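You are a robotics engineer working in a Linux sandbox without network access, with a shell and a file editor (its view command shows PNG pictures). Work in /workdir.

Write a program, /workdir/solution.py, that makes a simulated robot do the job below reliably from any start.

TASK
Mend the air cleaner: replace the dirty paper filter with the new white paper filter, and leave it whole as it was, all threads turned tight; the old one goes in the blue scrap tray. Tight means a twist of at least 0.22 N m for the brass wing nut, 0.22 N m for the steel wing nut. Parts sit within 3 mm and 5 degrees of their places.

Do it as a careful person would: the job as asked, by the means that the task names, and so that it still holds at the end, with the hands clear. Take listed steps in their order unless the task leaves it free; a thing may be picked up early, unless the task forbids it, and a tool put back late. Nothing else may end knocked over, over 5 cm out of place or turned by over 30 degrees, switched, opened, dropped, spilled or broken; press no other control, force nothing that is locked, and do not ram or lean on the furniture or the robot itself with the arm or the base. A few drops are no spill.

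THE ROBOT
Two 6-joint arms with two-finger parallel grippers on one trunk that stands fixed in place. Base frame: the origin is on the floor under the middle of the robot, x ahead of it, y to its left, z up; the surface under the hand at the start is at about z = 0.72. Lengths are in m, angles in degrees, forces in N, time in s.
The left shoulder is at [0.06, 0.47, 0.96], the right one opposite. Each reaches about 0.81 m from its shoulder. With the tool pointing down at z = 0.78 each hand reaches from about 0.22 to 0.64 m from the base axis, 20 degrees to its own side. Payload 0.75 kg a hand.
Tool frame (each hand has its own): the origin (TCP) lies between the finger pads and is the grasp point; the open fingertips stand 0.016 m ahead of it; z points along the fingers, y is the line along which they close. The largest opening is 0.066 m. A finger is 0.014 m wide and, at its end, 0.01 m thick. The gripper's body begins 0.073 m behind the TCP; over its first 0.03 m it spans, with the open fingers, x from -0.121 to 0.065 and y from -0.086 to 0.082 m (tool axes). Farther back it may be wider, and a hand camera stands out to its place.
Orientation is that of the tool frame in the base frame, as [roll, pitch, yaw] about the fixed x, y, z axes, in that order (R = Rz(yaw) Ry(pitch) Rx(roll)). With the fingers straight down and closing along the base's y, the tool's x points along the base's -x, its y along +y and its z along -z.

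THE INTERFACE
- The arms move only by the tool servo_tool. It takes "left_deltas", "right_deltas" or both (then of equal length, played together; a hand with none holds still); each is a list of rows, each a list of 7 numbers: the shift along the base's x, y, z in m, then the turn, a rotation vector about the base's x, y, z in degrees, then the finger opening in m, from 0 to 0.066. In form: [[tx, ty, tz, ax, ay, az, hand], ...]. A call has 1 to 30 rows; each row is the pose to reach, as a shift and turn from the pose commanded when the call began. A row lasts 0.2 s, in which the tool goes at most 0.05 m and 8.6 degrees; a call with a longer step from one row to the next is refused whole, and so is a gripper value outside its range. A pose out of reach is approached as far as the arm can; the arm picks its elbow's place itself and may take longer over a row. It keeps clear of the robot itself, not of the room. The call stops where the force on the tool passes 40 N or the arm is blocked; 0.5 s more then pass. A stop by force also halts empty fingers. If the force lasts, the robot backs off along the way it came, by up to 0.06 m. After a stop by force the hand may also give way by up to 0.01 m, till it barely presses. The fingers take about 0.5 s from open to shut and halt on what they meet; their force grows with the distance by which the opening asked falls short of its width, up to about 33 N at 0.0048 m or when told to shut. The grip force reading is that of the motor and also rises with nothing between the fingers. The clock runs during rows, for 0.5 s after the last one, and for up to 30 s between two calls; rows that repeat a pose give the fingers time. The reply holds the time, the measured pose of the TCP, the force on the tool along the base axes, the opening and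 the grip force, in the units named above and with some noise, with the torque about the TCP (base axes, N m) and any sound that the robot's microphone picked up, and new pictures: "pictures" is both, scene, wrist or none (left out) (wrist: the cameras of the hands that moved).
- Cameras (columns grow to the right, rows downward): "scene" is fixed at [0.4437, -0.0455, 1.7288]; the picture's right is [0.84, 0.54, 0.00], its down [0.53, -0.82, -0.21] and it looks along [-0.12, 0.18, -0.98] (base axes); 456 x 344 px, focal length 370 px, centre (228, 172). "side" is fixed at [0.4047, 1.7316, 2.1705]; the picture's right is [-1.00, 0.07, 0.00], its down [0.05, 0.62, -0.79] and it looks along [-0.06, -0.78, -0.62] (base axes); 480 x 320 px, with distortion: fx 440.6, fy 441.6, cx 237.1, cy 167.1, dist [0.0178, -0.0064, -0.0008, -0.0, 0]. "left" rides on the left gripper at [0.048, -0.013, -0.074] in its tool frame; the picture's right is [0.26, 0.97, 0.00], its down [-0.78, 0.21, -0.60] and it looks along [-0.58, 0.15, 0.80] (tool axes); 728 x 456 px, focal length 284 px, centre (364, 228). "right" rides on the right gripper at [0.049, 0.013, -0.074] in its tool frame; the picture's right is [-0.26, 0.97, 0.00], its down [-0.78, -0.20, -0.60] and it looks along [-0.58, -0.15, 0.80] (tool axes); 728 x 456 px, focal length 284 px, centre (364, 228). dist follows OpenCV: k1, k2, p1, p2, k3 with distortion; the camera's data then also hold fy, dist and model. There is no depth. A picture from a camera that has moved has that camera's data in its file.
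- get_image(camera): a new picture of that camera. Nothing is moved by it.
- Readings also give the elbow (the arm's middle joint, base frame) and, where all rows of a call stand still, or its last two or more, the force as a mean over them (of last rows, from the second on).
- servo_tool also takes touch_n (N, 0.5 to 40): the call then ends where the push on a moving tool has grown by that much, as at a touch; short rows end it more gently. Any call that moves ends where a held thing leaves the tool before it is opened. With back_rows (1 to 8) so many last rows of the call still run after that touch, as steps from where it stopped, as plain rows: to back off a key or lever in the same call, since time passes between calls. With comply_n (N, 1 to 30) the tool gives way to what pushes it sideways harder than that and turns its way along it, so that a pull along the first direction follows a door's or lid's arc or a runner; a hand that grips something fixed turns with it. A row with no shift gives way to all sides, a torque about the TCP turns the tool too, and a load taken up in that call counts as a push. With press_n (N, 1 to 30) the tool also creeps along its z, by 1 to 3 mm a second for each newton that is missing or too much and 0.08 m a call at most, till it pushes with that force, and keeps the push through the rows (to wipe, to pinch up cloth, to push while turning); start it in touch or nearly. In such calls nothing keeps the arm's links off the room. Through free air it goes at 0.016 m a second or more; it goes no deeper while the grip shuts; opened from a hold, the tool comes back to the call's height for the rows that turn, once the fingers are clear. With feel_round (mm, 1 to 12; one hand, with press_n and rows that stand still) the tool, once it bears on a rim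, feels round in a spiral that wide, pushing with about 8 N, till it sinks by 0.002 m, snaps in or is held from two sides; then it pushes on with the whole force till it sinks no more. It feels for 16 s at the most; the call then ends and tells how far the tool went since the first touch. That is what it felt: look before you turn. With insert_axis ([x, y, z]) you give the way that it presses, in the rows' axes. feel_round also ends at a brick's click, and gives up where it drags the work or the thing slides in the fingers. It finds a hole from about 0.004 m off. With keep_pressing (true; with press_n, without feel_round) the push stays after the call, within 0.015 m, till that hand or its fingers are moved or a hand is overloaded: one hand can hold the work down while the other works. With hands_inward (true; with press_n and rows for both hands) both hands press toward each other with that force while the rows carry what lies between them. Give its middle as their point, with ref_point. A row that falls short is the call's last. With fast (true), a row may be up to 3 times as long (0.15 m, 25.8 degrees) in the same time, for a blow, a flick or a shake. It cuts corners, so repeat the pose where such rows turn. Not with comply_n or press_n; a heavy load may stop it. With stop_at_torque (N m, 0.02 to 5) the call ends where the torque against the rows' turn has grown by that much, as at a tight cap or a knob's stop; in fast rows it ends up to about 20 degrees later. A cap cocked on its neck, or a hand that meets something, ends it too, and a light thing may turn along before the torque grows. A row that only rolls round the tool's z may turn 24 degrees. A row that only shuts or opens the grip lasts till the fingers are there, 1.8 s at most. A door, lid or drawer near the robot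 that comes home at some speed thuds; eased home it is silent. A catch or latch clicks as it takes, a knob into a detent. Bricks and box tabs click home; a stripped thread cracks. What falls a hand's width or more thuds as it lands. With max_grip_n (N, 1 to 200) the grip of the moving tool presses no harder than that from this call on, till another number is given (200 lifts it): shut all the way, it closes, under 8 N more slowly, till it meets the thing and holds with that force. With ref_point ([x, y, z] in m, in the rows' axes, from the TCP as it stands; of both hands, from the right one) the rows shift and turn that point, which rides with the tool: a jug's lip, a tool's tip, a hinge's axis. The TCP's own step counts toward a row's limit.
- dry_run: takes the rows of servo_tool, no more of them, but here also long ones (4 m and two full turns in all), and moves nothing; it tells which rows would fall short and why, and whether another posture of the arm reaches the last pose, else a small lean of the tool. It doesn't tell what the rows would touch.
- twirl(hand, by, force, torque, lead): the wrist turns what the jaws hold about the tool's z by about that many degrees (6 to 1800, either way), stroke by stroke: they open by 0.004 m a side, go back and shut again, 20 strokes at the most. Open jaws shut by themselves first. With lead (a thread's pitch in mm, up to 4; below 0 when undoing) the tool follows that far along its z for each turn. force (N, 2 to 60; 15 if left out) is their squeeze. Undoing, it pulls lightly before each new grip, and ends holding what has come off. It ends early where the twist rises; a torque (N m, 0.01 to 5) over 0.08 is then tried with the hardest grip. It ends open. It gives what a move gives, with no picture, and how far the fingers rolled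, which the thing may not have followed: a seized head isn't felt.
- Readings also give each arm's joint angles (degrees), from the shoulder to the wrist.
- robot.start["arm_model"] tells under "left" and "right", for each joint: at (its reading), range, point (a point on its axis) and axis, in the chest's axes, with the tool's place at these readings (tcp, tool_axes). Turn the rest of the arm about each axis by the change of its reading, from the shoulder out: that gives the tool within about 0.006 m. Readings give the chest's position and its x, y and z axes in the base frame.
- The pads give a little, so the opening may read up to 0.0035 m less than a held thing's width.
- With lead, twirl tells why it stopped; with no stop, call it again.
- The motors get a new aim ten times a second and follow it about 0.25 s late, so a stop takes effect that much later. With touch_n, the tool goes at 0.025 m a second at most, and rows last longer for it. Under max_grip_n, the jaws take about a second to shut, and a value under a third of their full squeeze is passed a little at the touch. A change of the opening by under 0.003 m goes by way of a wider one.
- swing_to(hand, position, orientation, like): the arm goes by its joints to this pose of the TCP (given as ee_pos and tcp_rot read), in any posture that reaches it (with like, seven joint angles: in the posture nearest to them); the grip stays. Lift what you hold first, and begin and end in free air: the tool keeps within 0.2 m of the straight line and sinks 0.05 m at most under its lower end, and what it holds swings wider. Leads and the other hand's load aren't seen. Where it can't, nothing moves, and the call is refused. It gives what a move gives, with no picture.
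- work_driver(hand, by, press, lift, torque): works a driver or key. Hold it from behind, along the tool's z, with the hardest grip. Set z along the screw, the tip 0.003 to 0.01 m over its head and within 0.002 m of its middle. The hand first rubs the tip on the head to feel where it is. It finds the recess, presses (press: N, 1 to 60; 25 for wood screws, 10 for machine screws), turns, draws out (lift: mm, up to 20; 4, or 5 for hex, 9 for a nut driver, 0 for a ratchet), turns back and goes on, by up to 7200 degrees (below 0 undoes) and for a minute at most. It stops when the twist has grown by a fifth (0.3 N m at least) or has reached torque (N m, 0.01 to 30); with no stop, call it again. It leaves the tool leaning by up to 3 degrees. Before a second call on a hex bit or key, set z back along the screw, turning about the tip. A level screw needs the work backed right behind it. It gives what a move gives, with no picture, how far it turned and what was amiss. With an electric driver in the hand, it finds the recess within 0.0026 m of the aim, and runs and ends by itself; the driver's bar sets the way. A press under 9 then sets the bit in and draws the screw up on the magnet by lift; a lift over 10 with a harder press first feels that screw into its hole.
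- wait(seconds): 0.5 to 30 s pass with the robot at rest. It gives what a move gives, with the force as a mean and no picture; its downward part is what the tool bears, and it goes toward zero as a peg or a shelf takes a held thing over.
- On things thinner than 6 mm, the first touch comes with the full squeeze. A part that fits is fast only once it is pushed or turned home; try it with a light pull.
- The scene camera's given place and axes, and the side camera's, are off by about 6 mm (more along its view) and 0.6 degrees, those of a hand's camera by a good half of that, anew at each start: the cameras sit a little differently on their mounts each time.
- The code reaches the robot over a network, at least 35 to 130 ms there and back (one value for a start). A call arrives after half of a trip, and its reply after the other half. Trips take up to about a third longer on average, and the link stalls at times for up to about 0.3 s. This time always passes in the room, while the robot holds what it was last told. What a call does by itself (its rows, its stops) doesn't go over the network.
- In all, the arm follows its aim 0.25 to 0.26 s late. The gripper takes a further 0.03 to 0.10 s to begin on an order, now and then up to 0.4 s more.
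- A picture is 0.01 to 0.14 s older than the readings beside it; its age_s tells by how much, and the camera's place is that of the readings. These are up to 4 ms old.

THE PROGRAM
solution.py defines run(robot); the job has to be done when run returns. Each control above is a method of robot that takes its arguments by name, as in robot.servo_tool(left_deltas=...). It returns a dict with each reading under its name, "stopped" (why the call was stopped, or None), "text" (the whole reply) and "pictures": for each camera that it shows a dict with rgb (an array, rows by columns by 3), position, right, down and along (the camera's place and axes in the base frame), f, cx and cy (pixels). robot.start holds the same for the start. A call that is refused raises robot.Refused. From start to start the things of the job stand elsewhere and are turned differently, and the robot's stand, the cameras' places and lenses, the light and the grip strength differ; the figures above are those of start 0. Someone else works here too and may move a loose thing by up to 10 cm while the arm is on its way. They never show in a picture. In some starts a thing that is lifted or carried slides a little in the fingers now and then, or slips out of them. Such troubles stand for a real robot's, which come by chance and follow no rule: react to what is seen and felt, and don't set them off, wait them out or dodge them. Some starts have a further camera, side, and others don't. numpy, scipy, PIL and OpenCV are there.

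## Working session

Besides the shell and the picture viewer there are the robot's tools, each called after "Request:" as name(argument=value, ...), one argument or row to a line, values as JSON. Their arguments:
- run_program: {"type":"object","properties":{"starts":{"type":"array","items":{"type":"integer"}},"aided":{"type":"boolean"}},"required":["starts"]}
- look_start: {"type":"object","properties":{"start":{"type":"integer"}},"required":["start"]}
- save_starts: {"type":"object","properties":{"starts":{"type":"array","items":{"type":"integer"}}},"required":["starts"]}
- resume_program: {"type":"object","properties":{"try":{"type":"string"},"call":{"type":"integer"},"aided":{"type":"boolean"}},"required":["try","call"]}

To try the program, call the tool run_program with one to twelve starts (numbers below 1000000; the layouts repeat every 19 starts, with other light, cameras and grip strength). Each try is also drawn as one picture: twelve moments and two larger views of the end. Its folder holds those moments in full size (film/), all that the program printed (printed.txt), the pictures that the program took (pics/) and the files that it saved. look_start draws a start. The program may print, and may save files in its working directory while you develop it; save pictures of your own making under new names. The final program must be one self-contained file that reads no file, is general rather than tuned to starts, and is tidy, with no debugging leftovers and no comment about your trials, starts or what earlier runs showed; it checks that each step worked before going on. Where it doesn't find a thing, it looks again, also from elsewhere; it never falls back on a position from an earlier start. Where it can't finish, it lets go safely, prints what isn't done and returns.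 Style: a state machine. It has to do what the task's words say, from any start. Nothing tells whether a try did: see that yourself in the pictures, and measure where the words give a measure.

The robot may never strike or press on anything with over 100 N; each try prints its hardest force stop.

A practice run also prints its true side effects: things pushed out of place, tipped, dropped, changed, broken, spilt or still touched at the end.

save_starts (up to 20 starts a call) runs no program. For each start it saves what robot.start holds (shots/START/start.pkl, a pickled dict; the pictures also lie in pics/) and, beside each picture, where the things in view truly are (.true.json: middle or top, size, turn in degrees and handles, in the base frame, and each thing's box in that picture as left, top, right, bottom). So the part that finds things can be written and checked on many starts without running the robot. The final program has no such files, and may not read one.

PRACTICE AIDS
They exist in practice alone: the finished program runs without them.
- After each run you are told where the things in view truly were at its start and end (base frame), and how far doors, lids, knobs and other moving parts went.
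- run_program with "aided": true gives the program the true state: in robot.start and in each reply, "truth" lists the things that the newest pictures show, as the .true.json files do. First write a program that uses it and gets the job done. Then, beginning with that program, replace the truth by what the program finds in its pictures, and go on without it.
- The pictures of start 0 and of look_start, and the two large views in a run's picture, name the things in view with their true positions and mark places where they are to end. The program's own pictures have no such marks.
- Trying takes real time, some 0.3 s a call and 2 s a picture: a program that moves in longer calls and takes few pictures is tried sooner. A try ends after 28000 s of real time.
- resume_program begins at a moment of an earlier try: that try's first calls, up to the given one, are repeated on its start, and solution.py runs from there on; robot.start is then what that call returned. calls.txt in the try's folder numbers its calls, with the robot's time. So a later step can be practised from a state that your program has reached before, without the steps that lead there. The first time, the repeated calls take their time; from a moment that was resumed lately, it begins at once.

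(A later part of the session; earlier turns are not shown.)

```bash
cd /workdir && ls && wc -l src/*.py && diff -r old/src_v2 src | head -400
```

```text
__pycache__
cal_c.py
cal_d.py
cal_f.py
cal_n.py
cal_n2.py
cal_n3.py
cal_s.py
chk1.py
chk2.py
dev2.py
devh.py
devlib.py
ed.py
fin.py
holdt.py
id1.py
id2.py
id3.py
kin.py
lagh.py
lagstat.py
lagv.py
lagw.py
last.sh
lg.py
mk.sh
mont.py
off.py
old
ov.py
pics
res.sh
runs
shots
show.py
solution.py
src
start0
t
tc.sh
tmp
topv.py
tq.sh
tr.sh
trayt.py
vdev.py
vv.py
x.py
   100 src/a_base.py
   320 src/b_view.py
    52 src/c_fingers.py
   285 src/d_things.py
   259 src/f_arm.py
   128 src/g_eye.py
   235 src/h_world.py
   160 src/i_plan.py
   571 src/j_job.py
  2110 total
diff -r old/src_v2/d_things.py src/d_things.py
76a77,87
> @dataclass
> class Grip:
>     """How the fingers' place on a part differs from the usual one."""
>     lower: float = 0.0
>     spin: float = 0.0  # a quarter turn takes the part from end to end
>     shallower: float = 0.0
> 
> 
> USUAL_GRIP = Grip()
> 
> 
83a95
>     other_grips: tuple = ()  # for when it has fallen over and its top can't be got at
113c125,126
<                 rims=((0.029, 0.002), (0.019, 0.06)), pad=0.054, width=0.0445, squeeze=16)
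---
>                 rims=((0.029, 0.002), (0.019, 0.06)), pad=0.054, width=0.0445, squeeze=16,
>                 other_grips=(Grip(0.016), Grip(0.024, 90, 0.008), Grip(0.024, 90, 0.018), Grip(0.027), Grip(0.04)))
141c154,155
<     rims=((0.0289, 0.003), (0.0289, 0.0439)), pad=0.036, width=0.057, squeeze=14)
---
>     rims=((0.0289, 0.003), (0.0289, 0.0439)), pad=0.036, width=0.057, squeeze=14,
>     other_grips=(Grip(0.014), Grip(0.028)))
diff -r old/src_v2/g_eye.py src/g_eye.py
36a37
>         self.usual_grip = True
61c62,64
<         return -0.004 < self.read("width") - part.width < 0.005
---
>         """Whether the opening suits a part. In an unusual grip it may be held where it is widest."""
>         widest = part.width if self.usual_grip else 2 * part.radius
>         return part.width - 0.004 < self.read("width") < widest + 0.005
diff -r old/src_v2/h_world.py src/h_world.py
137c137
<     def __init__(self):
---
>     def __init__(self, shoulders):
138a139
>         self.remoteness = np.min([self.distance_to(shoulder) for shoulder in shoulders], axis=0)
176c177
<         heights = np.select([self.bulky, self.blue, taken, plate], [0.25, 0.038, 0.055, PLATE_TOP - 0.005], -0.005)
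---
>         heights = np.select([self.bulky, self.blue, taken, plate], [0.25, 0.034, 0.055, PLATE_TOP - 0.005], -0.005)
221,223c222,224
<     def spots(self, part, cleaner, kept_free):
<         """Bare places for a part, best first: near the cleaner, with room round them, and out of the way of
<         the points that are kept free."""
---
>     def spots(self, part, cleaner, kept_free, handy=0.5):
>         """Bare places for a part, best first: near the cleaner, at a handy distance from a shoulder, with room round
>         them, and out of the way of the points that are kept free."""
231c232,233
<         cost = self.distance_to(cleaner.pos)[::3, ::3] - 4 * np.minimum(spare, 0.05)
---
>         far = self.distance_to(cleaner.pos) + 2 * np.maximum(self.remoteness - handy, 0)
>         cost = far[::3, ::3] - 4 * np.minimum(spare, 0.05)
diff -r old/src_v2/i_plan.py src/i_plan.py
24a25,31
>     grip: Grip = field(default_factory=Grip)
> 
> 
> def gripping(part, grip, foot, axis, heading, lean):
>     """The tool's pose on a part whose axis goes out from a point."""
>     tool = grasp_pose(foot + axis * (part.pad - grip.lower), heading, lean, grip.spin, axis)
>     return tool.shifted(-tool.axis * grip.shallower)
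67,68c74,75
<     def at_bench(self, hand, lean, part, spots, margin=0.012):
<         """The first of some spots at which a hand can stand a part up."""
---
>     def at_bench(self, hand, lean, part, spots, margin=0.012, accept=lambda stop: True):
>         """The first stop at one of some spots at which a hand can stand a part up."""
72,73c79,81
<                 if self.suits(hand, grasp_pose(spot + UP * part.pad, heading, lean), part, False, margin):
<                     return Stop(heading, spot)
---
>                 tool, stop = grasp_pose(spot + UP * part.pad, heading, lean), Stop(heading, spot)
>                 if self.suits(hand, tool, part, False, margin) and accept(stop):
>                     return stop
81c89
<     def at_loose(self, hand, lean, part, pose, margin, slanting):
---
>     def at_loose(self, hand, lean, part, pose, margin, slanting, grip=USUAL_GRIP):
89c97
<         tools = {heading: grasp_pose(spot + axis * part.pad, heading, lean, axis=axis) for heading in headings}
---
>         tools = {heading: gripping(part, grip, spot, axis, heading, lean) for heading in headings}
95c103
<     def takes(self, part):
---
>     def takes(self, part, grip=USUAL_GRIP):
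98c106
<         stops = self.at_cleaner(part) if part in self.cleaner.parts else self.from_bench(part)
---
>         stops = self.at_cleaner(part) if part in self.cleaner.parts else self.from_bench(part, grip)
102c110
<     def from_bench(self, part):
---
>     def from_bench(self, part, grip):
111,112c119,120
<                 for posture in usual + steep * slanting:
<                     if posture not in stops and (stop := self.at_loose(*posture, part, pose, margin, slanting)):
---
>                 for posture in product(self.hands, (90, -90)) if grip.spin else usual + steep * slanting:
>                     if stop := stops.get(posture) or self.at_loose(*posture, part, pose, margin, slanting, grip):
123c131
<     def to_bench(self, part, spots, steepest=STEEP):
---
>     def to_bench(self, part, spots, steepest=STEEP, accept=lambda stop: True):
125,126c133,136
<         return next((Plan(hand, lean, take, leave) for margin in (0.024, 0.012) for (hand, lean), take in takes.items()
<                      if abs(lean) <= steepest and (leave := self.at_bench(hand, lean, part, spots, margin))), None)
---
>         for margin, ((hand, lean), take) in product((0.024, 0.012), takes.items()):
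>             if abs(lean) <= steepest and (leave := self.at_bench(hand, lean, part, spots, margin, accept)):
>                 return Plan(hand, lean, take, leave)
>         return None
129c139,144
<         """A way to one of the spots at which one of some hands, each with its lean, can take a part on."""
---
>         """A way to one of the spots at which one of some hands, each with its lean, can take a part on. A nut's wings
>         have to point the right way for that."""
>         def passes_on(stop):
>             left = Pose(stop.spot, about_z(stop.heading))
>             return part.is_round or any(self.at_loose(*posture, part, left, 0.02, False) for posture in takers)
> 
131c146
<         return self.to_bench(part, spots[:100][good], 90)
---
>         return self.to_bench(part, spots[:100][good], 90, passes_on)
133c148
<     def turned_round(self, part, spots):
---
>     def turned_round(self, part, spots, grip):
136,137c151,153
<         pose, takes = self.bench.standing.get(part), self.takes(part)
<         for spot, taker, twist in product(spots[:240:5] if pose and pose.tilted else (), self.hands, (0, -40, 40)):
---
>         pose = self.bench.standing.get(part)
>         takes = self.takes(part, grip) if pose and pose.tilted else {}
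>         for spot, taker, twist in product(spots[:240:5] if takes else (), self.hands, (0, -40, 40)):
142,143c158,159
<                     if leave := self.at_loose(*posture, part, laid, 0.012, True):
<                         return Plan(*posture, take, leave)
---
>                     if leave := self.at_loose(*posture, part, laid, 0.012, True, grip):
>                         return Plan(*posture, take, leave, grip)
diff -r old/src_v2/j_job.py src/j_job.py
32c32
<         self.cleaner, self.bench = Cleaner(), Bench()
---
>         self.cleaner, self.bench = Cleaner(), Bench([hand.chain.shoulder for hand in self.hands])
177,178c177,180
<         spots = self.bench.spots(part, self.cleaner.pose, kept_free)
<         plan = self.planner.to_takers(part, spots, takers) or self.planner.turned_round(part, spots)
---
>         spots = self.bench.spots(part, self.cleaner.pose, kept_free, np.inf)
>         plan = self.planner.to_takers(part, spots, takers)
>         for grip in (USUAL_GRIP, *part.other_grips):
>             plan = plan or self.planner.turned_round(part, spots, grip)
230c232
<         hand.opening = part.opening
---
>         hand.opening, hand.usual_grip = part.opening, self.plan.grip == USUAL_GRIP
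245c247
<         point = pose.at(UP * part.pad)
---
>         point = self.grasp_at(pose).at(PAD)
254c256
<         hand.hold.pos[1] = 0
---
>         hand.hold.pos[1] -= hand.hold.at(part.middle if self.plan.grip.spin else np.zeros(3))[1]
271,273c273,277
<         heading = self.plan.take.heading
<         spin = wrap(pose.yaw - heading, 180) if self.part.pitch and self.part in self.cleaner.parts else 0
<         return grasp_pose(pose.at(UP * self.part.pad), heading, self.plan.lean, spin, pose.axis if pose.tilted else UP)
---
>         part, grip, heading = self.part, self.plan.grip, self.plan.take.heading
>         if part.pitch and part in self.cleaner.parts:
>             grip = Grip(spin=wrap(pose.yaw - heading, 180))
>         foot, axis = (pose.pos, pose.axis) if pose.tilted else (pose.at(UP * part.pad) - UP * part.pad, UP)
>         return gripping(part, grip, foot, axis, heading, self.plan.lean)
495c499
<         rot = grasp_pose(np.zeros(3), self.plan.leave.heading, self.plan.lean, axis=axis).rot
---
>         rot = gripping(part, self.plan.grip, spot, axis, self.plan.leave.heading, self.plan.lean).rot
```

```bash
cd /workdir && cat t/r216.py; echo ------; cat t/dev.py; echo ------; cat mk.sh; echo ------; cat t/fall3.py; echo -----; cat t/seq2.py; echo ----; cat ed.py
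```

```text
import json
class Proxy:
    def __init__(s,robot,start): s.r=robot; s.start=start; s.Refused=robot.Refused
    def __getattr__(s,n): return getattr(s.r,n)
def rebuild(robot,n,run,cleaner,tray,standing):
    start=pickle.load(open(f'/workdir/shots/{n}/start.pkl','rb'))
    job=Job(Proxy(robot,start)); job.link.readings.update({k:v for k,v in robot.start.items() if k!='pictures'})
    for h in job.hands: h.command=h.meant=h.angles
    j=json.load(open(f'/workdir/runs/{run}/pics/003_scene.json')); j['rgb']=cv2.imread(f'/workdir/runs/{run}/pics/003_scene.png')[:,:,::-1].copy()
    job.first_scene=View(j); job.cleaner.pose=Pose([*cleaner[:2],0.72],about_z(cleaner[2])); job.bench.tray=Pose([*tray[:2],0.72],about_z(tray[2]))
    job.bench.standing={p:Pose([*v[:2],0.72],about_z(v[2])) for p,v in standing.items()}
    job.bench.bare[(job.bench.XS>cleaner[0]-0.09)]=True
    return job
def run(robot):
    job=rebuild(robot,216,'054_start216',(0.355,0.05,-90),(0.35,-0.15,-90),{NEW_FILTER:(0.375,0.199,0),SLEEVE:(0.315,0.313,0),BRASS_NUT:(0.494,0.099,164),COVER:(0.523,0.329,0),STEEL_NUT:(0.51,0.203,129)})
    job.cleaner.parts={}; job.part=OLD_FILTER; job.failed=State.SET_DOWN
    while job.state is not State.END and not job.fitting and time.time()-_T0<600: job.step()
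------
# ---- tracing
_T0=time.time(); _JOB=[None]
import builtins
def print(*a,**k):
    with open('trace.txt','a') as f: builtins.print(*a,file=f)
    if isinstance(a[0],str) and not a[0].startswith((' ','==')): builtins.print(ncall(),*a)
def _mm(v): return np.round(np.asarray(v)*1000,1)
TN={'steel wing nut':'steel','brass wing nut':'brass','cover':'cover','foam sleeve':'foam','dirty filter':'dirty','new filter':'white'}
def tline(L,names=None):
    b=truth(L,'cleaner base'); out=[]
    for k,n in TN.items():
        t=truth(L,n)
        if t and (names is None or k in names):
            c=np.array(t['centre']); rel=b is not None and np.linalg.norm(c[:2]-b['centre'][:2])<0.03
            out.append(f"{n}{'@' if rel else ' '}{np.round((c[:2]-(b['centre'][:2] if rel else 0))*1000).astype(int)} z{round((t['foot_top_z'][0]-0.72)*1000)} t{t.get('tilt')}"+(f" y{t.get('yaw')}" if 'nut' in k else ''))
    if b and 'truth' in L.readings: out.append(f"base {b['centre'][:2]} y{b['yaw']}")
    return ' | '.join(out)
def _wrap(cls,name,after):
    f=getattr(cls,name)
    def g(self,*a,**k):
        n=ncall(); t=time.process_time()
        try: r=f(self,*a,**k)
        except Trouble:
            after(self,'TROUBLE',n,a,k); raise
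        after(self,r,n,a,k); return r
    setattr(cls,name,g)
_fit=fit; _SUP=[]
def fit(*a,**k):
    r=_fit(*a,**k); _SUP.append(round(r[1],2)); return r
def _sups():
    s=list(_SUP); _SUP.clear(); return ' '.join(map(str,s if len(s)<12 else s[:4]+['..',len(s),'..']+s[-5:]))
_look=Hand.look; _VIEWS=[]
def _look2(self):
    v=_look(self); self._n=ncall(); return v
Hand.look=_look2
def _seth(self,view):
    n=len(_SUP); _sh0(self,view); best=max(_SUP[n:]); _SUP[n:]=[f'H{best}/{len(_SUP)-n}']
_sh0=Hand.see_hold; Hand.see_hold=_seth
def _sep(self,*a):
    n=len(_SUP); r=_sp0(self,*a); best=max(_SUP[n:]); _SUP[n:]=[f'{a[2].name[0]}{best}'+('' if r else '!')]; return r
_sp0=Cleaner.see_part; Cleaner.see_part=_sep
def _rec(h,items): 
    _VIEWS.append((h._n,h.side,h.pose.pos,h.pose.rot,h.mount.pos,h.mount.rot,h.read('width'),items)); pickle.dump(_VIEWS,open('views.pkl','wb'))
def _it(t,P): return (_named(t),P.pos,P.rot)
def _insp(c,r,n,a,k):
    h=a[0]
    print(f" {ncall()} inspect {'ok' if isinstance(r,View) else r} site {_mm(c.pose.pos)} y{c.pose.yaw:.1f} sag {np.degrees(h.sag).round(1)}",' '.join(f"{p.name[:5]}{_mm(c.parts[p].pos)}" for p in c.showing),
      (f"HELD {_mm((c.pose.inverse()@h.held).pos)} tilt {_mm(c.pose.rot.T@h.held.axis*0.0573)[:2]} hold {_mm(h.hold.pos)}" if h.part else ''),_sups())
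    if 'truth' in h.link.readings: print('        T',tline(h.link))
    _rec(h,[_it(BASE,c.pose)]+[_it(p,c.place_of(p)) for p in c.showing]+([_it(h.part,h.held)] if h.part else []))
_wrap(Cleaner,'inspect',_insp)
def _sob(j,r,n,a,k):
    print(f" {ncall()} bench {r if r=='TROUBLE' else (_mm(r.pos),round(r.yaw))}",'' if r=='TROUBLE' or not r.tilted else r.axis.round(2),_sups(),'T',tline(j.link,[j.part.name])); _rec(j.hand,[] if r=='TROUBLE' else [_it(j.part,r)])
_wrap(Job,'see_on_bench',_sob)
def _sh(h,r,n,a,k):
    if r=='TROUBLE' or not a[0].screen.pieces:
        print(f" {ncall()} hold {r or ''} {_mm(h.hold.pos)} ax {np.degrees(h.hold.axis[:2]).round(1)} w {h.read('width')}",_sups(),'T',tline(h.link,[h.part.name])); _rec(h,[_it(h.part,h.held)])
_wrap(Hand,'see_hold',_sh)
_wrap(Arm,'trim',lambda s,r,n,a,k: print(f" {ncall()} trim {ncall()-n} rounds left {_mm(s.steps_to(a[0],a[1])[1])}"))
_wrap(Arm,'slide',lambda s,r,n,a,k: print(f" {ncall()} slide {r} off {_mm(s.pose.pos-a[0].pos)} F {s.read('contact_force')}"+(f" h {_JOB[0].height*1000:.1f}" if s.part else '')))
_wrap(Arm,'dip',lambda s,r,n,a,k: print(f" {ncall()} dip F {s.read('contact_force')} h {_JOB[0].height*1000:.1f} at {_mm((_JOB[0].cleaner.pose.inverse()@s.pose).at(a[0]))}"))
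_wrap(Arm,'grip',lambda s,r,n,a,k: print(f" {ncall()} grip {a} w {s.read('width')} f {s.read('gripper_force')}"))
_wrap(Job,'turn_to',lambda j,r,n,a,k: print(f" {ncall()} turn {r} roll {j.hand.angles[5]:.1f} tw {j.hand.twist:.2f} w {j.hand.read('width')} at {_mm(j.hand.pose.pos-j.cleaner.pose.pos)} F {j.hand.read('contact_force')}"))
def _cr(j,r,n,a,k): print(f" {ncall()} creep {r} idle {a[0]:.2f}",[(round(-o[j.hand.side+'_joint angles'][6]*j.hand.outward,1),o[j.hand.side+'_moment'][2]) for _,_,o in LOG[n-CALL0[0]:] if o])
_wrap(Job,'creep',_cr)
_wrap(Cleaner,'bears',lambda s,r,n,a,k: print(f' {ncall()} bears {a[1].name} {r}',_mm(s.parts[a[1]].pos-UP*a[1].seat) if r is True else '',_sups()))
_wrap(Job,'search',lambda s,r,n,a,k: print(f' {ncall()} search {a[0].name}',r if r=='TROUBLE' else (_mm(r.pos),r.axis.round(2),round(r.yaw)),_sups(),'T',tline(s.link,[a[0].name])))
_lf=loose_fits
def loose_fits(v,part,point,reach):
    h=next(h for h in _JOB[0].hands if not h.resting); _SUP.clear(); R=[]
    for r in _lf(v,part,point,reach):
        R.append(r)
        if r[1]>0.86: break
    r,s=best_of(R); print(f' {ncall()} loose {h.side} at {_mm(point)}',r and (_mm(r.pos),r.axis.round(2)),_sups()); _rec(h,[_it(part,r)] if r else []); return R
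def _sc(c,r,n,a,k):
    m=len(_SUP); P=c.parts[a[2]]; print(f' {ncall()} crooked {a[2].name} {r} {_mm(P.pos)} ax {P.axis.round(2)}',_sups())
_wrap(Cleaner,'see_crooked',_sc)
def _tb(name):
    f=getattr(Job,name)
    def g(self):
        try: return f(self)
        except Trouble: raise
        except Exception:
            import traceback; print('BUG '+traceback.format_exc()); raise
    setattr(Job,name,g)
for _s in State:
    if _s is not State.END: _tb(_s.name.lower())
_step=Job.step
def _step2(self):
    _JOB[0]=self; tag=f"{ncall()}_{self.state.name}"
    print(f"== {ncall()} {self.state.name} {self.part.name if self.part else ''} sim {self.link.readings['time_s']:.0f} real {time.time()-_T0:.0f}",flush=True)
    if self.first_scene: self.first_scene._slopes={}
    if self.state not in (State.LEAVE,): ckpt(tag,self)
    was=self.state; _step(self)
    if was is State.CHOOSE and self.plan: p=self.plan; print('   plan',p.hand.side,'lean',p.lean,'take',round(wrap(p.take.heading)),p.take.spot,'slanting'*p.take.slanting,'leave',round(wrap(p.leave.heading)),p.leave.spot)
    savelog()
Job.step=_step2
_ft=find_tray
def find_tray(*a):
    r=_ft(*a); print(f' {ncall()} tray',_mm(a[1].pos),r and _mm(r.pos)); return r
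def resume(robot,run,name,stop=None):
    job=restore(robot,run,name)
    while job.state is not State.END and not (stop and stop(job)): job.step()
_wrap(Arm,'nudge',lambda s,r,n,a,k: print(f" {ncall()} nudge {a[0]} in {ncall()-n} z",[round(o[s.side+'_ee_pos'][2]*1000,1) for _,_,o in LOG[n-CALL0[0]-1:] if o],'F',s.read('contact_force')))
------
#!/bin/bash
# usage: mk.sh tail.py
cd /workdir; cat src/*.py devh.py "$@" > solution.py; python3 -m py_compile solution.py && echo built
------
exec(open('/workdir/t/plib.py').read())
rng=np.random.default_rng(int(sys.argv[1])); part=OLD_FILTER
def lying(c,ang,z):
    ax=about_z(ang)@about_y(96)@UP; return Pose(np.array([*c[:2],z])-ax*0.03,tilt_onto(UP,ax))
for lay in eval(sys.argv[2]):
    j=layout(lay)
    while j.cleaner.parts.keys()-{OLD_FILTER}: step(j)
    j.cleaner.parts.clear(); s0=snap(j); c0=j.cleaner.pose.pos; n=0
    cases=[(c0+[0.048,-0.063,0],a) for a in (80,95)] if lay==7 else []
    while len(cases)<7:
        c=c0+about_z(rng.uniform(0,360))[:,0]*rng.uniform(0.072,0.11)
        if c[0]>c0[0]-0.05 and all(np.linalg.norm((P.pos-c)[:2])>q.radius+0.04 for q,P in j.bench.standing.items()): cases.append((c,rng.uniform(0,360)))
    for c,a in cases:
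        back(j,s0); on=np.all(np.abs(j.cleaner.pose.inverse().at(c)[:2])<[0.09,0.07]); j.bench.standing[part]=lying(c,a,0.746+0.011*on); j.bench.reckon_heights(j.cleaner.pose); t=time.time()
        nt=[len(j.planner.takes(part,l)) for l in (0,0.016,0.027,0.036)]
        print(lay,((c-c0)[:2]*1000).round(),'cap off',round(wrap(a-bearing(c0-c))),nt,*finish(j,part),f'{time.time()-t:.0f}s',flush=True)
-----
exec(open('/workdir/t/plib.py').read())
for lay in eval(sys.argv[1]):
    j=layout(lay); t=time.time(); out=[]
    if len(sys.argv)>2: exec(sys.argv[2])
    for _ in range(18):
        try: w=step(j)
        except Trouble: out.append('STUCK '+j.part.name); break
        if w is None: break
        m=re.search(r'>(\d.\d\d),(-?\d.\d\d)',w); w=re.sub(r'h-?\d+','',w)
        if m: w+='(%d)'%(100*min(np.linalg.norm(h.chain.shoulder[:2]-[float(m[1]),float(m[2])]) for h in j.hands))
        out.append(w)
    print(lay,f'{time.time()-t:.0f}s',len(out),' '.join(w for w in out if not w.endswith('>C') or 'S' in w),flush=True)
----
def sub(f,a,b,n=1):
    s=open(f).read(); assert s.count(a)>=1,(f,a); open(f,'w').write(s.replace(a,b) if n==0 else s.replace(a,b,n))
def between(f,a,b,new):
    s=open(f).read(); i=s.index(a); k=s.index(b,i) if b else len(s); open(f,'w').write(s[:i]+new+s[k:])
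A,B,C,D,F,G,H,I,J=['src/'+n+'.py' for n in 'a_base b_view c_fingers d_things f_arm g_eye h_world i_plan j_job'.split()]
```

```bash
cd /workdir && cat src/i_plan.py src/a_base.py
```

```text
# ---------------------------------------------------------------- choosing a hand and its postures

STEEP = 46  # the greatest lean in which a part is taken to the cleaner or the tray


@dataclass
class Stop:
    """A place at which a hand takes or leaves a part: a spot on the bench, or the cleaner. The hand comes
    from above, or along its fingers if it is `slanting`."""
    heading: float
    spot: np.ndarray = None
    slanting: bool = False
    axis: np.ndarray = field(default_factory=UP.copy)


@dataclass
class Plan:
    """How one hand carries a part from one stop to another. The lean is that against the part's axis."""
    hand: Hand
    lean: float
    take: Stop
    leave: Stop
    grip: Grip = field(default_factory=Grip)


def gripping(part, grip, foot, axis, heading, lean):
    """The tool's pose on a part whose axis goes out from a point."""
    tool = grasp_pose(foot + axis * (part.pad - grip.lower), heading, lean, grip.spin, axis)
    return tool.shifted(-tool.axis * grip.shallower)


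class Planner:
    """Finds hands, leans, headings and spots that are within reach and clear of everything."""

    def __init__(self, hands, cleaner, bench):
        self.hands, self.cleaner, self.bench = hands, cleaner, bench
        self.failures = Counter()  # by part, hand and lean

    def at_cleaner(self, part):
        """The hands and leans in which a part can be held from its seat to above the stud, best first,
        each with its stop."""
        if part.pitch:
            postures, stretch = [(-lean, 0) for lean in (0, 2, 4, 6, 8, 10)], 0.595
        else:
            leans = (20, 46) if part is COVER else (20, 28, 35, 40)  # in between, the cover hides all of the cleaner
            postures = [(lean, 180 + twist) for lean in leans for twist in (-25, 25, -45, 45, -65, 65)]
            postures, stretch = postures + [(0, twist) for twist in (0, -30, 30, -60, 60, -90, 90)], STRETCH
        foot, stops = self.cleaner.pose.pos, {}
        places = [Pose(foot + UP * z) for z in (part.seat, STUD_TOP + (0.004 if part.pitch else 0.012))]
        if crooked := part in self.cleaner.parts and self.cleaner.parts[part].tilted:
            places.append(self.cleaner.place_of(part))
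        for lean, twist in postures:
            for hand in sorted(self.hands, key=lambda hand: np.linalg.norm(foot - hand.chain.shoulder)):
                heading = hand.chain.azimuth(foot) + twist
                tools = [grasp_pose(place.at(UP * part.pad), heading, lean, axis=place.axis) for place in places]
                if all(hand.chain.reaches(tool, stretch) and (part.pitch or self.bench.admits(hand, tool, part))
                       for tool in tools):
                    stops.setdefault((hand, lean), Stop(heading, slanting=crooked))
        return stops

    def suits(self, hand, tool, part, slanting, margin):
        """Whether a hand can come down to a pose on the bench, touching nothing and with its wrist well bent."""
        chain, way = hand.chain, -tool.axis if slanting else UP
        near = [tool.shifted(way * gap) for gap in (-0.01, 0.06)]
        posts = self.cleaner.posts if slanting else [(self.cleaner.pose.pos, BASE.radius, 0, STUD_TOP)]
        if not (all(chain.reaches(pose, 0.6 - margin) for pose in near) and
                all(self.bench.admits(hand, tool.shifted(way * gap), part, posts, margin) for gap in (0, 0.04))):
            return False
        angles = np.array([chain.inverse(pose) for pose in near + [hand.raised(near[1], z) for z in (0.92, 1.02)]])
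        return angles[:, WRIST].min() > 15 and np.abs(angles[:, [FOREARM, ROLL]]).max() < 166

    def at_bench(self, hand, lean, part, spots, margin=0.012, accept=lambda stop: True):
        """The first stop at one of some spots at which a hand can stand a part up."""
        near = np.linalg.norm((spots - hand.chain.shoulder)[:, :2], axis=1) < 0.58 + abs(lean) / 300
        for spot in spots[near][:120]:
            for heading in self.headings(hand, lean, spot):
                tool, stop = grasp_pose(spot + UP * part.pad, heading, lean), Stop(heading, spot)
                if self.suits(hand, tool, part, False, margin) and accept(stop):
                    return stop
        return None

    @staticmethod
    def headings(hand, lean, spot):
        """Headings all round, the handiest first."""
        return hand.chain.azimuth(spot) + (155 if lean > 0 else 0) + np.array(sorted(np.arange(-180, 180, 15), key=abs))

    def at_loose(self, hand, lean, part, pose, margin, slanting, grip=USUAL_GRIP):
        """The stop at which a hand can hold a part that is on the bench in some pose: with the fingers closing
        nearly level, and across a nut's wings."""
        axis, spot = pose.axis if pose.tilted else UP, pose.pos + UP * max(0.003, part.depth_of(pose))
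        headings = self.headings(hand, lean, spot)
        if not part.is_round:
            ends = sorted((pose.yaw, pose.yaw + 180), key=lambda end: abs(wrap(end - headings[0])))
            headings = [end + twist for twist in sorted(span(48 if slanting else 16, 8), key=abs) for end in ends]
        tools = {heading: gripping(part, grip, spot, axis, heading, lean) for heading in headings}
        for heading in sorted(tools, key=lambda heading: round(abs(tools[heading].rot[2, 1]), 1)):
            if abs(tools[heading].rot[2, 1]) < 0.5 and self.suits(hand, tools[heading], part, slanting, margin):
                return Stop(heading, spot, slanting, axis)
        return None

    def takes(self, part, grip=USUAL_GRIP):
        """The hands and leans in which a part can be taken from where it is, each with its stop. The best come first,
        for a nut the most upright, unless they have failed twice."""
        stops = self.at_cleaner(part) if part in self.cleaner.parts else self.from_bench(part, grip)
        ranks = {(hand, lean): (self.failures[part, hand, lean] // 2, abs(lean) * part.pitch) for hand, lean in stops}
        return {posture: stops[posture] for posture in sorted(stops, key=ranks.get)}

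    def from_bench(self, part, grip):
        usual = [*self.at_cleaner(part), *((hand, lean) for lean in (20, 0, 30, -20, -35) for hand in self.hands)]
        leans = [35, 25, -45, 40, -52, 50, -60, 60, -70, 70, -77]
        if part is not COVER:
            leans += [85, 100, -100, 115, -115, 130, -130]
        steep = [(hand, lean) for lean in leans for hand in self.hands]
        pose, stops = self.bench.standing[part], {}
        for slanting in (True,) if pose.tilted else (False, True):
            for margin in (0.02, 0.008):
                for posture in product(self.hands, (90, -90)) if grip.spin else usual + steep * slanting:
                    if stop := stops.get(posture) or self.at_loose(*posture, part, pose, margin, slanting, grip):
                        stops[posture] = stop
            if stops:
                break
        return stops

    def to_cleaner(self, part):
        leaves = self.at_cleaner(part)
        return next((Plan(*posture, take, leaves[posture]) for posture, take in self.takes(part).items()
                     if posture in leaves), None)

    def to_bench(self, part, spots, steepest=STEEP, accept=lambda stop: True):
        takes = self.takes(part)
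        for margin, ((hand, lean), take) in product((0.024, 0.012), takes.items()):
            if abs(lean) <= steepest and (leave := self.at_bench(hand, lean, part, spots, margin, accept)):
                return Plan(hand, lean, take, leave)
        return None

    def to_takers(self, part, spots, takers):
        """A way to one of the spots at which one of some hands, each with its lean, can take a part on. A nut's wings
        have to point the right way for that."""
        def passes_on(stop):
            left = Pose(stop.spot, about_z(stop.heading))
            return part.is_round or any(self.at_loose(*posture, part, left, 0.02, False) for posture in takers)

        good = [any(self.at_bench(*posture, part, spot[None], 0.02) for posture in takers) for spot in spots[:100]]
        return self.to_bench(part, spots[:100][good], 90, passes_on)

    def turned_round(self, part, spots, grip):
        """A way to lay a part that has fallen over on one of the spots with its top toward the robot, as it has
        to lie to be stood up."""
        pose = self.bench.standing.get(part)
        takes = self.takes(part, grip) if pose and pose.tilted else {}
        for spot, taker, twist in product(spots[:240:5] if takes else (), self.hands, (0, -40, 40)):
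            middle, swing = pose.at(part.middle), bearing(taker.chain.shoulder - spot) + twist - bearing(pose.axis)
            laid = pose.turned(about_z(swing), middle).shifted((spot - middle) * [1, 1, 0])
            if any(self.at_loose(taker, lean, part, laid, 0.024, True) for lean in (40, 50)):
                for posture, take in takes.items():
                    if leave := self.at_loose(*posture, part, laid, 0.012, True, grip):
                        return Plan(*posture, take, leave, grip)
        return None
"""Replaces the paper filter of an air cleaner.

The cleaner is taken apart down its stud (steel wing nut, cover, foam sleeve, brass wing nut, dirty filter), the
dirty filter goes into the tray, and the rest is fitted again round the new filter, with both nuts turned tight.

Things are found by fitting models of their outlines to the pictures. The hands' cameras are calibrated on the fingers
and levelled on the cleaner, and each move near a part is aimed from a fresh picture. `Job` is the state machine.
Lengths are in m, angles in degrees, forces in N.
"""

import copy
from collections import Counter
from contextlib import suppress
from dataclasses import dataclass, field
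from enum import Enum, auto
from functools import cache
from itertools import product

import cv2
import numpy as np
from scipy.spatial.transform import Rotation

UP = np.array([0.0, 0.0, 1.0])


# ---------------------------------------------------------------- geometry

def turn(vector):
    """Rotation matrix of a rotation vector in radians."""
    return cv2.Rodrigues(np.asarray(vector, float))[0]


def turn_vector(matrix):
    return Rotation.from_matrix(matrix).as_rotvec()


def about_z(degrees):
    return turn(UP * np.radians(degrees))


def about_y(degrees):
    return turn([0, np.radians(degrees), 0])


def unit(v):
    return v / np.maximum(np.linalg.norm(v, axis=-1, keepdims=True), 1e-12)


def wrap(angle, period=360.0):
    return (angle + period / 2) % period - period / 2


def bearing(v):
    return float(np.degrees(np.arctan2(v[1], v[0])))


def angle_between(a, b):
    return float(np.degrees(np.arccos(np.clip(unit(a) @ unit(b), -1, 1))))


def tilt_onto(a, b):
    """The smallest rotation that takes direction a to direction b."""
    return turn(unit(np.cross(a, b)) * np.radians(angle_between(a, b)))


def in_batches(function, rows, size):
    return np.concatenate([function(batch) for batch in np.array_split(rows, len(rows) // size + 1)])


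class Pose:
    def __init__(self, pos=(0, 0, 0), rot=None):
        self.pos = np.array(pos, float)
        self.rot = np.eye(3) if rot is None else np.array(rot, float)

    def __matmul__(self, other):
        return Pose(self.at(other.pos), self.rot @ other.rot)

    def at(self, points):
        return np.asarray(points, float) @ self.rot.T + self.pos

    def inverse(self):
        return Pose(-self.pos @ self.rot, self.rot.T)

    def shifted(self, step):
        return Pose(self.pos + step, self.rot)

    def turned(self, rot, pivot):
        return Pose(pivot + rot @ (self.pos - pivot), rot @ self.rot)

    @property
    def axis(self):
        return self.rot[:, 2]

    @property
    def tilted(self):
        return angle_between(self.axis, UP) > 7

    @property
    def yaw(self):
        return bearing(self.rot[:, 0])
```

```bash
cd /workdir && sed -n 1,330p src/j_job.py
```

```text
# ---------------------------------------------------------------- the job

TIGHT_TWIST = 0.45  # N m beyond the wrist's own friction
MOST_TROUBLES = MOST_DETOURS = 8  # with any one part
NO_POINTS = np.zeros((0, 3))


class State(Enum):
    SURVEY = auto()
    CHOOSE = auto()
    GRASP = auto()
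    UNSCREW = auto()
    LIFT_OFF = auto()
    SET_DOWN = auto()
    PICK_UP = auto()
    PUT_ON = auto()
    TIGHTEN = auto()
    CHECK = auto()
    RECOVER = auto()
    LEAVE = auto()
    END = auto()


class Job:
    """The state machine. Each state is a method that returns the next state or raises Trouble."""

    def __init__(self, robot):
        self.link = Link(robot)
        self.hands = [Hand(self.link, side) for side in ("left", "right")]
        self.cleaner, self.bench = Cleaner(), Bench([hand.chain.shoulder for hand in self.hands])
        self.planner = Planner(self.hands, self.cleaner, self.bench)
        self.part = self.plan = self.first_scene = None
        self.finished = set()  # the parts that are where they are to end
        self.troubles, self.detours = Counter(), Counter()
        self.surveyed = False
        self.state = self.failed = State.SURVEY

    @property
    def hand(self):
        return self.plan.hand

    @property
    def fitting(self):
        return OLD_FILTER in self.finished

    def step(self):
        try:
            self.state = getattr(self, self.state.name.lower())()
        except Exception as trouble:
            print(f"{self.state.name}: {trouble}")
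            self.troubles[self.part] += 1
            if self.plan:
                self.planner.failures[self.part, self.hand, self.plan.lean] += 1
            self.surveyed = False
            if self.state is not State.RECOVER:
                self.failed = self.state
            self.state = State.LEAVE if self.troubles[self.part] > MOST_TROUBLES else State.RECOVER

    # ------------------------------------------------------------ looking round and choosing

    def survey(self):
        """Finds the cleaner, the tray and the loose parts whose places aren't known, and maps the bench."""
        for hand in self.hands:
            hand.rest()
        self.surveyed = True
        scene = View(self.link.call("get_image", camera="scene")["pictures"]["scene"])
        if self.first_scene is None:
            rough = found(standing_fits(scene, self.cleaner.thing, Pose([0.45, 0, BENCH_Z]), 0.42, 0.003))
            if rough is None:
                raise Trouble("the cleaner is not to be seen")
            self.cleaner.pose = Pose(rough.pos, about_z(rough.yaw))
        lost = self.forget(self.part)
        views = []
        for hand in reversed(self.hands):
            self.use(hand)
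            for ahead, aside in ((-0.03, 0.14), (0.06, 0.3)):
                point = self.cleaner.pose.pos + [ahead, aside * hand.outward, 0.3]
                hand.go(hand.chain.eased(grasp_pose(point, 0, 0)))
                if ahead < 0 and lost and self.cleaner.bears(hand, lost):
                    return State.CHOOSE
                views.append(self.inspect(hand) if ahead < 0 else hand.look())
        if self.first_scene is None:
            self.first_scene = scene
            scene.camera = scene.camera.shifted((self.cleaner.pose.pos - rough.pos) * [1, 1, 0])
        scene.camera = self.first_scene.camera
        if not self.fitting:
            self.bench.tray = self.sighting([scene] + views, TRAY) or self.bench.tray
            if self.bench.tray is None:
                raise Trouble("the tray is not to be seen")
        for part in (NEW_FILTER, *TAKING_ORDER):
            if part not in (*self.cleaner.parts, *self.bench.standing, *self.finished):
                self.bench.standing[part] = self.search(part, scene, views)
        self.bench.draw([scene] + views, self.cleaner.pose)
        return State.CHOOSE

    def forget(self, part):
        """Gives up what is known of an unfinished part's place. Returns the part if it may be on the stud."""
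        if part is None or part in self.finished or self.bench.standing.pop(part, None):
            return None
        self.cleaner.parts.pop(part, None)
        return part

    def sighting(self, views, thing):
        """The pose in which a thing seems to stand anywhere on the bench, going by some pictures, or None."""
        middle = Pose([*self.cleaner.pose.pos[:2], BENCH_Z])
        pose = found(entry for view in views for entry in standing_fits(view, thing, middle, 0.45))
        return pose and Pose([*pose.pos[:2], BENCH_Z], about_z(pose.yaw))

    def search(self, part, scene, views):
        """Finds a loose part. It looks from close by wherever the bench has changed, wherever the part seems to be
        and round the cleaner, first with the nearer hand and then with the other, and at last all over the bench."""
        middle = self.cleaner.pose.pos
        points = self.bench.changes(self.first_scene, scene, middle)[:5]
        if pose := self.sighting(views + [scene], part):
            points.append(pose.pos)
        for rank, places in ((0, points + [middle]), (1, points + [middle]), (0, self.bench.sweep(middle))):
            fits = (entry for point in places for entry in self.look_over(point, rank, part))
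            if pose := found(fits, 0.78 if part is COVER else 0.71, 0.86 if part is COVER else 0.8):
                return pose
        raise Trouble(f"the {part.name} is not to be seen")

    def look_over(self, point, rank, part):
        """Fits of a part round a point, as one of the hands sees it from above."""
        hand = sorted(self.hands, key=lambda hand: np.linalg.norm(point - hand.chain.shoulder))[rank]
        heading = hand.chain.azimuth(point)
        over = hand.chain.eased(grasp_pose([*point[:2], BENCH_Z] + about_z(heading) @ [-0.045, 0, 0.235], heading, 0))
        if hand.chain.reaches(over):
            self.use(hand)
            hand.go(over)
            for pose, support in loose_fits(hand.look(), part, point, 0.09):
                others = [self.cleaner.pose, *self.bench.standing.values()]
                if all(np.linalg.norm((pose.at(part.middle) - other.pos)[:2]) > part.radius for other in others):
                    yield pose, support

    def choose(self):
        """Picks the next part, the hand for it and its way."""
        on = self.cleaner.parts
        if not self.surveyed:
            return State.SURVEY
        if self.fitting:
            self.part = next((part for part in FITTING_ORDER if part not in self.finished), None)
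        else:
            self.part = next((part for part in TAKING_ORDER if part in on), OLD_FILTER)
        if self.part is None:
            return State.LEAVE
        needs_hand = self.part.is_round == (self.failed is State.CHECK)  # to be seated anew, or to be tightened
        if self.fitting and self.part in on and self.cleaner.seats(self.part) and not needs_hand:
            return State.CHECK
        for kept_free in (self.kept_free(), NO_POINTS):
            if plan := self.plan_for(self.part, kept_free) or self.plan_detour(self.part, kept_free):
                self.plan = plan
                return State.GRASP if self.part in on else State.PICK_UP
        raise Trouble(f"no hand can take the {self.part.name} to its next place")

    @property
    def tray_spots(self):
        return self.bench.tray.at(grid([0, -0.012, 0.012], [0, -0.012, 0.012], [0.004]))

    def plan_for(self, part, kept_free):
        """The direct way for a part, if there is one. The cover always comes to the cleaner from the bench."""
        if part is OLD_FILTER:
            return self.planner.to_bench(part, self.tray_spots)
        if (part is NEW_FILTER or self.fitting) and not (part is COVER and part in self.cleaner.parts):
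            return self.planner.to_cleaner(part)
        return self.planner.to_bench(part, self.bench.spots(part, self.cleaner.pose, kept_free))

    def plan_detour(self, part, kept_free):
        """A way to a spot from which the other hand, or the same in another posture, can take a part on."""
        takers = list(self.planner.at_cleaner(part))
        if part is OLD_FILTER:
            takers = [(hand, lean) for hand in self.hands for lean in (20, 30, 0)
                      if self.planner.at_bench(hand, lean, part, self.tray_spots)]
        if self.detours[part] >= MOST_DETOURS:
            return None
        spots = self.bench.spots(part, self.cleaner.pose, kept_free, np.inf)
        plan = self.planner.to_takers(part, spots, takers)
        for grip in (USUAL_GRIP, *part.other_grips):
            plan = plan or self.planner.turned_round(part, spots, grip)
        self.detours[part] += plan is not None
        return plan

    def kept_free(self):
        """Points that will be needed for the parts that have the least choice of places."""
        points = NO_POINTS
        for part in (OLD_FILTER, NEW_FILTER, BRASS_NUT):
            plan = part not in self.finished and part is not self.part and self.plan_for(part, points)
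            for stop in (plan.take, plan.leave) if plan else ():
                spot = self.cleaner.pose.pos + UP * part.seat if stop.spot is None else stop.spot
                tool = grasp_pose(spot + UP * part.pad, stop.heading, plan.lean)
                round_it = spot + circle(part.radius + 0.02, 0, 16)[0]
                points = np.vstack([points, tool.at(hand_outline(part.opening)), round_it])
        return points

    def use(self, hand):
        for other in self.hands:
            if other is not hand:
                other.rest()

    def inspect(self, hand):
        """Looks at the cleaner, and farther round its place if it isn't there."""
        view = self.cleaner.inspect(hand)
        if view is None:
            if pose := found(standing_fits(hand.look(), self.cleaner.thing, self.cleaner.pose, 0.13, 0.008)):
                self.cleaner.pose = pose
                view = self.cleaner.inspect(hand)
        if view is None:
            raise Trouble("the cleaner is not where it was")
        return view

    def see_on_cleaner(self):
        self.inspect(self.hand)
        part, pose = self.part, self.cleaner.parts[self.part]
        if part.pitch:
            pose = Pose(UP * np.clip(pose.pos[2] - 0.001, part.seat, part.seat + part.travel), about_z(pose.yaw))
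        return self.cleaner.pose @ pose

    def see_on_bench(self):
        pose = found(fits_near(self.hand.look(), self.part, self.bench.standing[self.part]))
        if pose is None:
            raise Trouble(f"the {self.part.name} is not where it was")
        self.bench.standing[self.part] = pose
        return pose

    # ------------------------------------------------------------ taking hold

    def take_hold(self, pose, see):
        """Closes in on a part, looking again on the way down, and grips it."""
        hand, part = self.hand, self.part
        self.use(hand)
        hand.opening, hand.usual_grip = part.opening, self.plan.grip == USUAL_GRIP
        way, above = self.way_off(pose), part.height - part.pad + 0.014 if part.is_round else 0.012
        if self.plan.take.slanting:
            above += 0.015
        first = max(0.07, BENCH_Z + STUD_TOP + 0.03 - pose.at(UP * part.pad)[2]) if part in self.cleaner.parts else 0.09
        for gap in [first, above + 0.02] + [above] * 4:
            goal = hand.chain.eased(self.grasp_at(pose).shifted(way * gap), 0.595)
            (hand.go if gap == first else hand.move)(goal)
            before, pose = pose, see()
            if np.linalg.norm(pose.pos - before.pos) > 0.025:
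                raise Trouble(f"the {part.name} has been moved")
            if gap == above and np.linalg.norm(pose.pos - before.pos) < 0.004:
                break
        else:
            raise Trouble(f"the {part.name} is seen at a new place each time")
        point = self.grasp_at(pose).at(PAD)
        hand.trim(PAD, point + way * ((hand.pose.at(PAD) - point) @ way), 0.001)
        unhindered = hand.slide(Pose(point - hand.pose.rot @ PAD, hand.pose.rot), 0.008)
        if (hand.pose.at(PAD) - point) @ way > (0.009 if unhindered else 0.005):
            raise Trouble(f"the fingers do not get down beside the {part.name}")
        hand.trim(PAD, point, 0.0006, 0.002 if part.is_round else 0.0011)
        hand.grip(0, part.squeeze)
        self.correct_grip()
        hand.part, hand.hold = part, hand.pose.inverse() @ pose
        hand.hold.pos[1] -= hand.hold.at(part.middle if self.plan.grip.spin else np.zeros(3))[1]
        hand.relax()

    def correct_grip(self):
        """Takes a nut anew, higher or lower, where the fingers have closed on what is under it or over it."""
        hand, part = self.hand, self.part
        for _ in range(0 if part.is_round else 3):
            if hand.grips(part):
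                break
            rise = np.copysign(0.0025, hand.read("width") - part.width)
            hand.grip(part.opening)
            hand.nudge(rise)
            hand.grip(0, part.squeeze)
        if not hand.grips(part):
            raise Trouble(f"the fingers did not close on the {part.name} as they should")

    def grasp_at(self, pose):
        part, grip, heading = self.part, self.plan.grip, self.plan.take.heading
        if part.pitch and part in self.cleaner.parts:
            grip = Grip(spin=wrap(pose.yaw - heading, 180))
        foot, axis = (pose.pos, pose.axis) if pose.tilted else (pose.at(UP * part.pad) - UP * part.pad, UP)
        return gripping(part, grip, foot, axis, heading, self.plan.lean)

    def way_off(self, pose):
        """The direction from which the hand comes to a part."""
        return -self.grasp_at(pose).axis if self.plan.take.slanting else UP

    def carry_on(self):
        self.hand.see_hold(self.hand.look())
        return State.PUT_ON if self.plan.leave.spot is None else State.SET_DOWN

    def grasp(self):
        """Grips the uppermost part on the cleaner."""
        self.take_hold(self.cleaner.place_of(self.part), self.see_on_cleaner)
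        del self.cleaner.parts[self.part]
        if self.part.is_round:
            return State.LIFT_OFF
        return State.TIGHTEN if self.fitting and self.failed is not State.CHECK else State.UNSCREW

    def pick_up(self):
        """Takes a part from the bench. The cover will hide the cleaner, so for it the hand first measures the cleaner
        from where it will hold it."""
        hand, part = self.hand, self.part
        if part is COVER and self.plan.leave.spot is None:
            self.use(hand)
            hand.go(grasp_pose(self.on_axis(STUD_TOP + 0.035), self.plan.leave.heading, self.plan.lean))
            self.inspect(hand)
        self.take_hold(self.bench.standing[part], self.see_on_bench)
        way = unit(self.way_off(self.bench.standing.pop(part)) + 0.2 * UP)
        hand.move(hand.pose.shifted(way * 0.03 / way[2]), step=0.01)
        return self.carry_on()

    def let_go(self):
        """Opens the fingers and draws them off upward. Returns where the part was left."""
        hand = self.hand
        pose, hand.part = hand.part and hand.held, None
        hand.relax()
        hand.grip(self.part.opening)
        hand.move(hand.raised(hand.pose, min(hand.pose.pos[2] + 0.035, 1.0)), step=0.008)
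        return pose

    # ------------------------------------------------------------ nuts

    def regrip(self, roll, rise):
        """Takes the nut, which has risen so far from its seat, anew half a turn further back. The hand is kept
        on its axis, and takes it the deeper the more room there is under it."""
        hand, nut = self.hand, self.part
        height = self.cleaner.pose.pos[2] + nut.seat + nut.pad + 0.7 * np.clip(rise, 0, nut.travel)
        middle = hand.chain.forward(hand.command - hand.lag.mean(0)).pos
        shift = 0.3 * (hand.pose.pos - middle) * [1, 1, 0] * (not hand.adrift)
        shift[2] = np.clip(0.5 * (height - hand.pose.at(PAD)[2]), -0.0015, 0.0015)
        rows = [(1.04 * roll * share, 0, nut.opening) for share in np.linspace(0, 1, 10)]
        hand.spin(rows + [(roll, 1, nut.opening)] * 2 + [(roll, 1, 0)], shift, max_grip_n=nut.squeeze)
        self.correct_grip()
```

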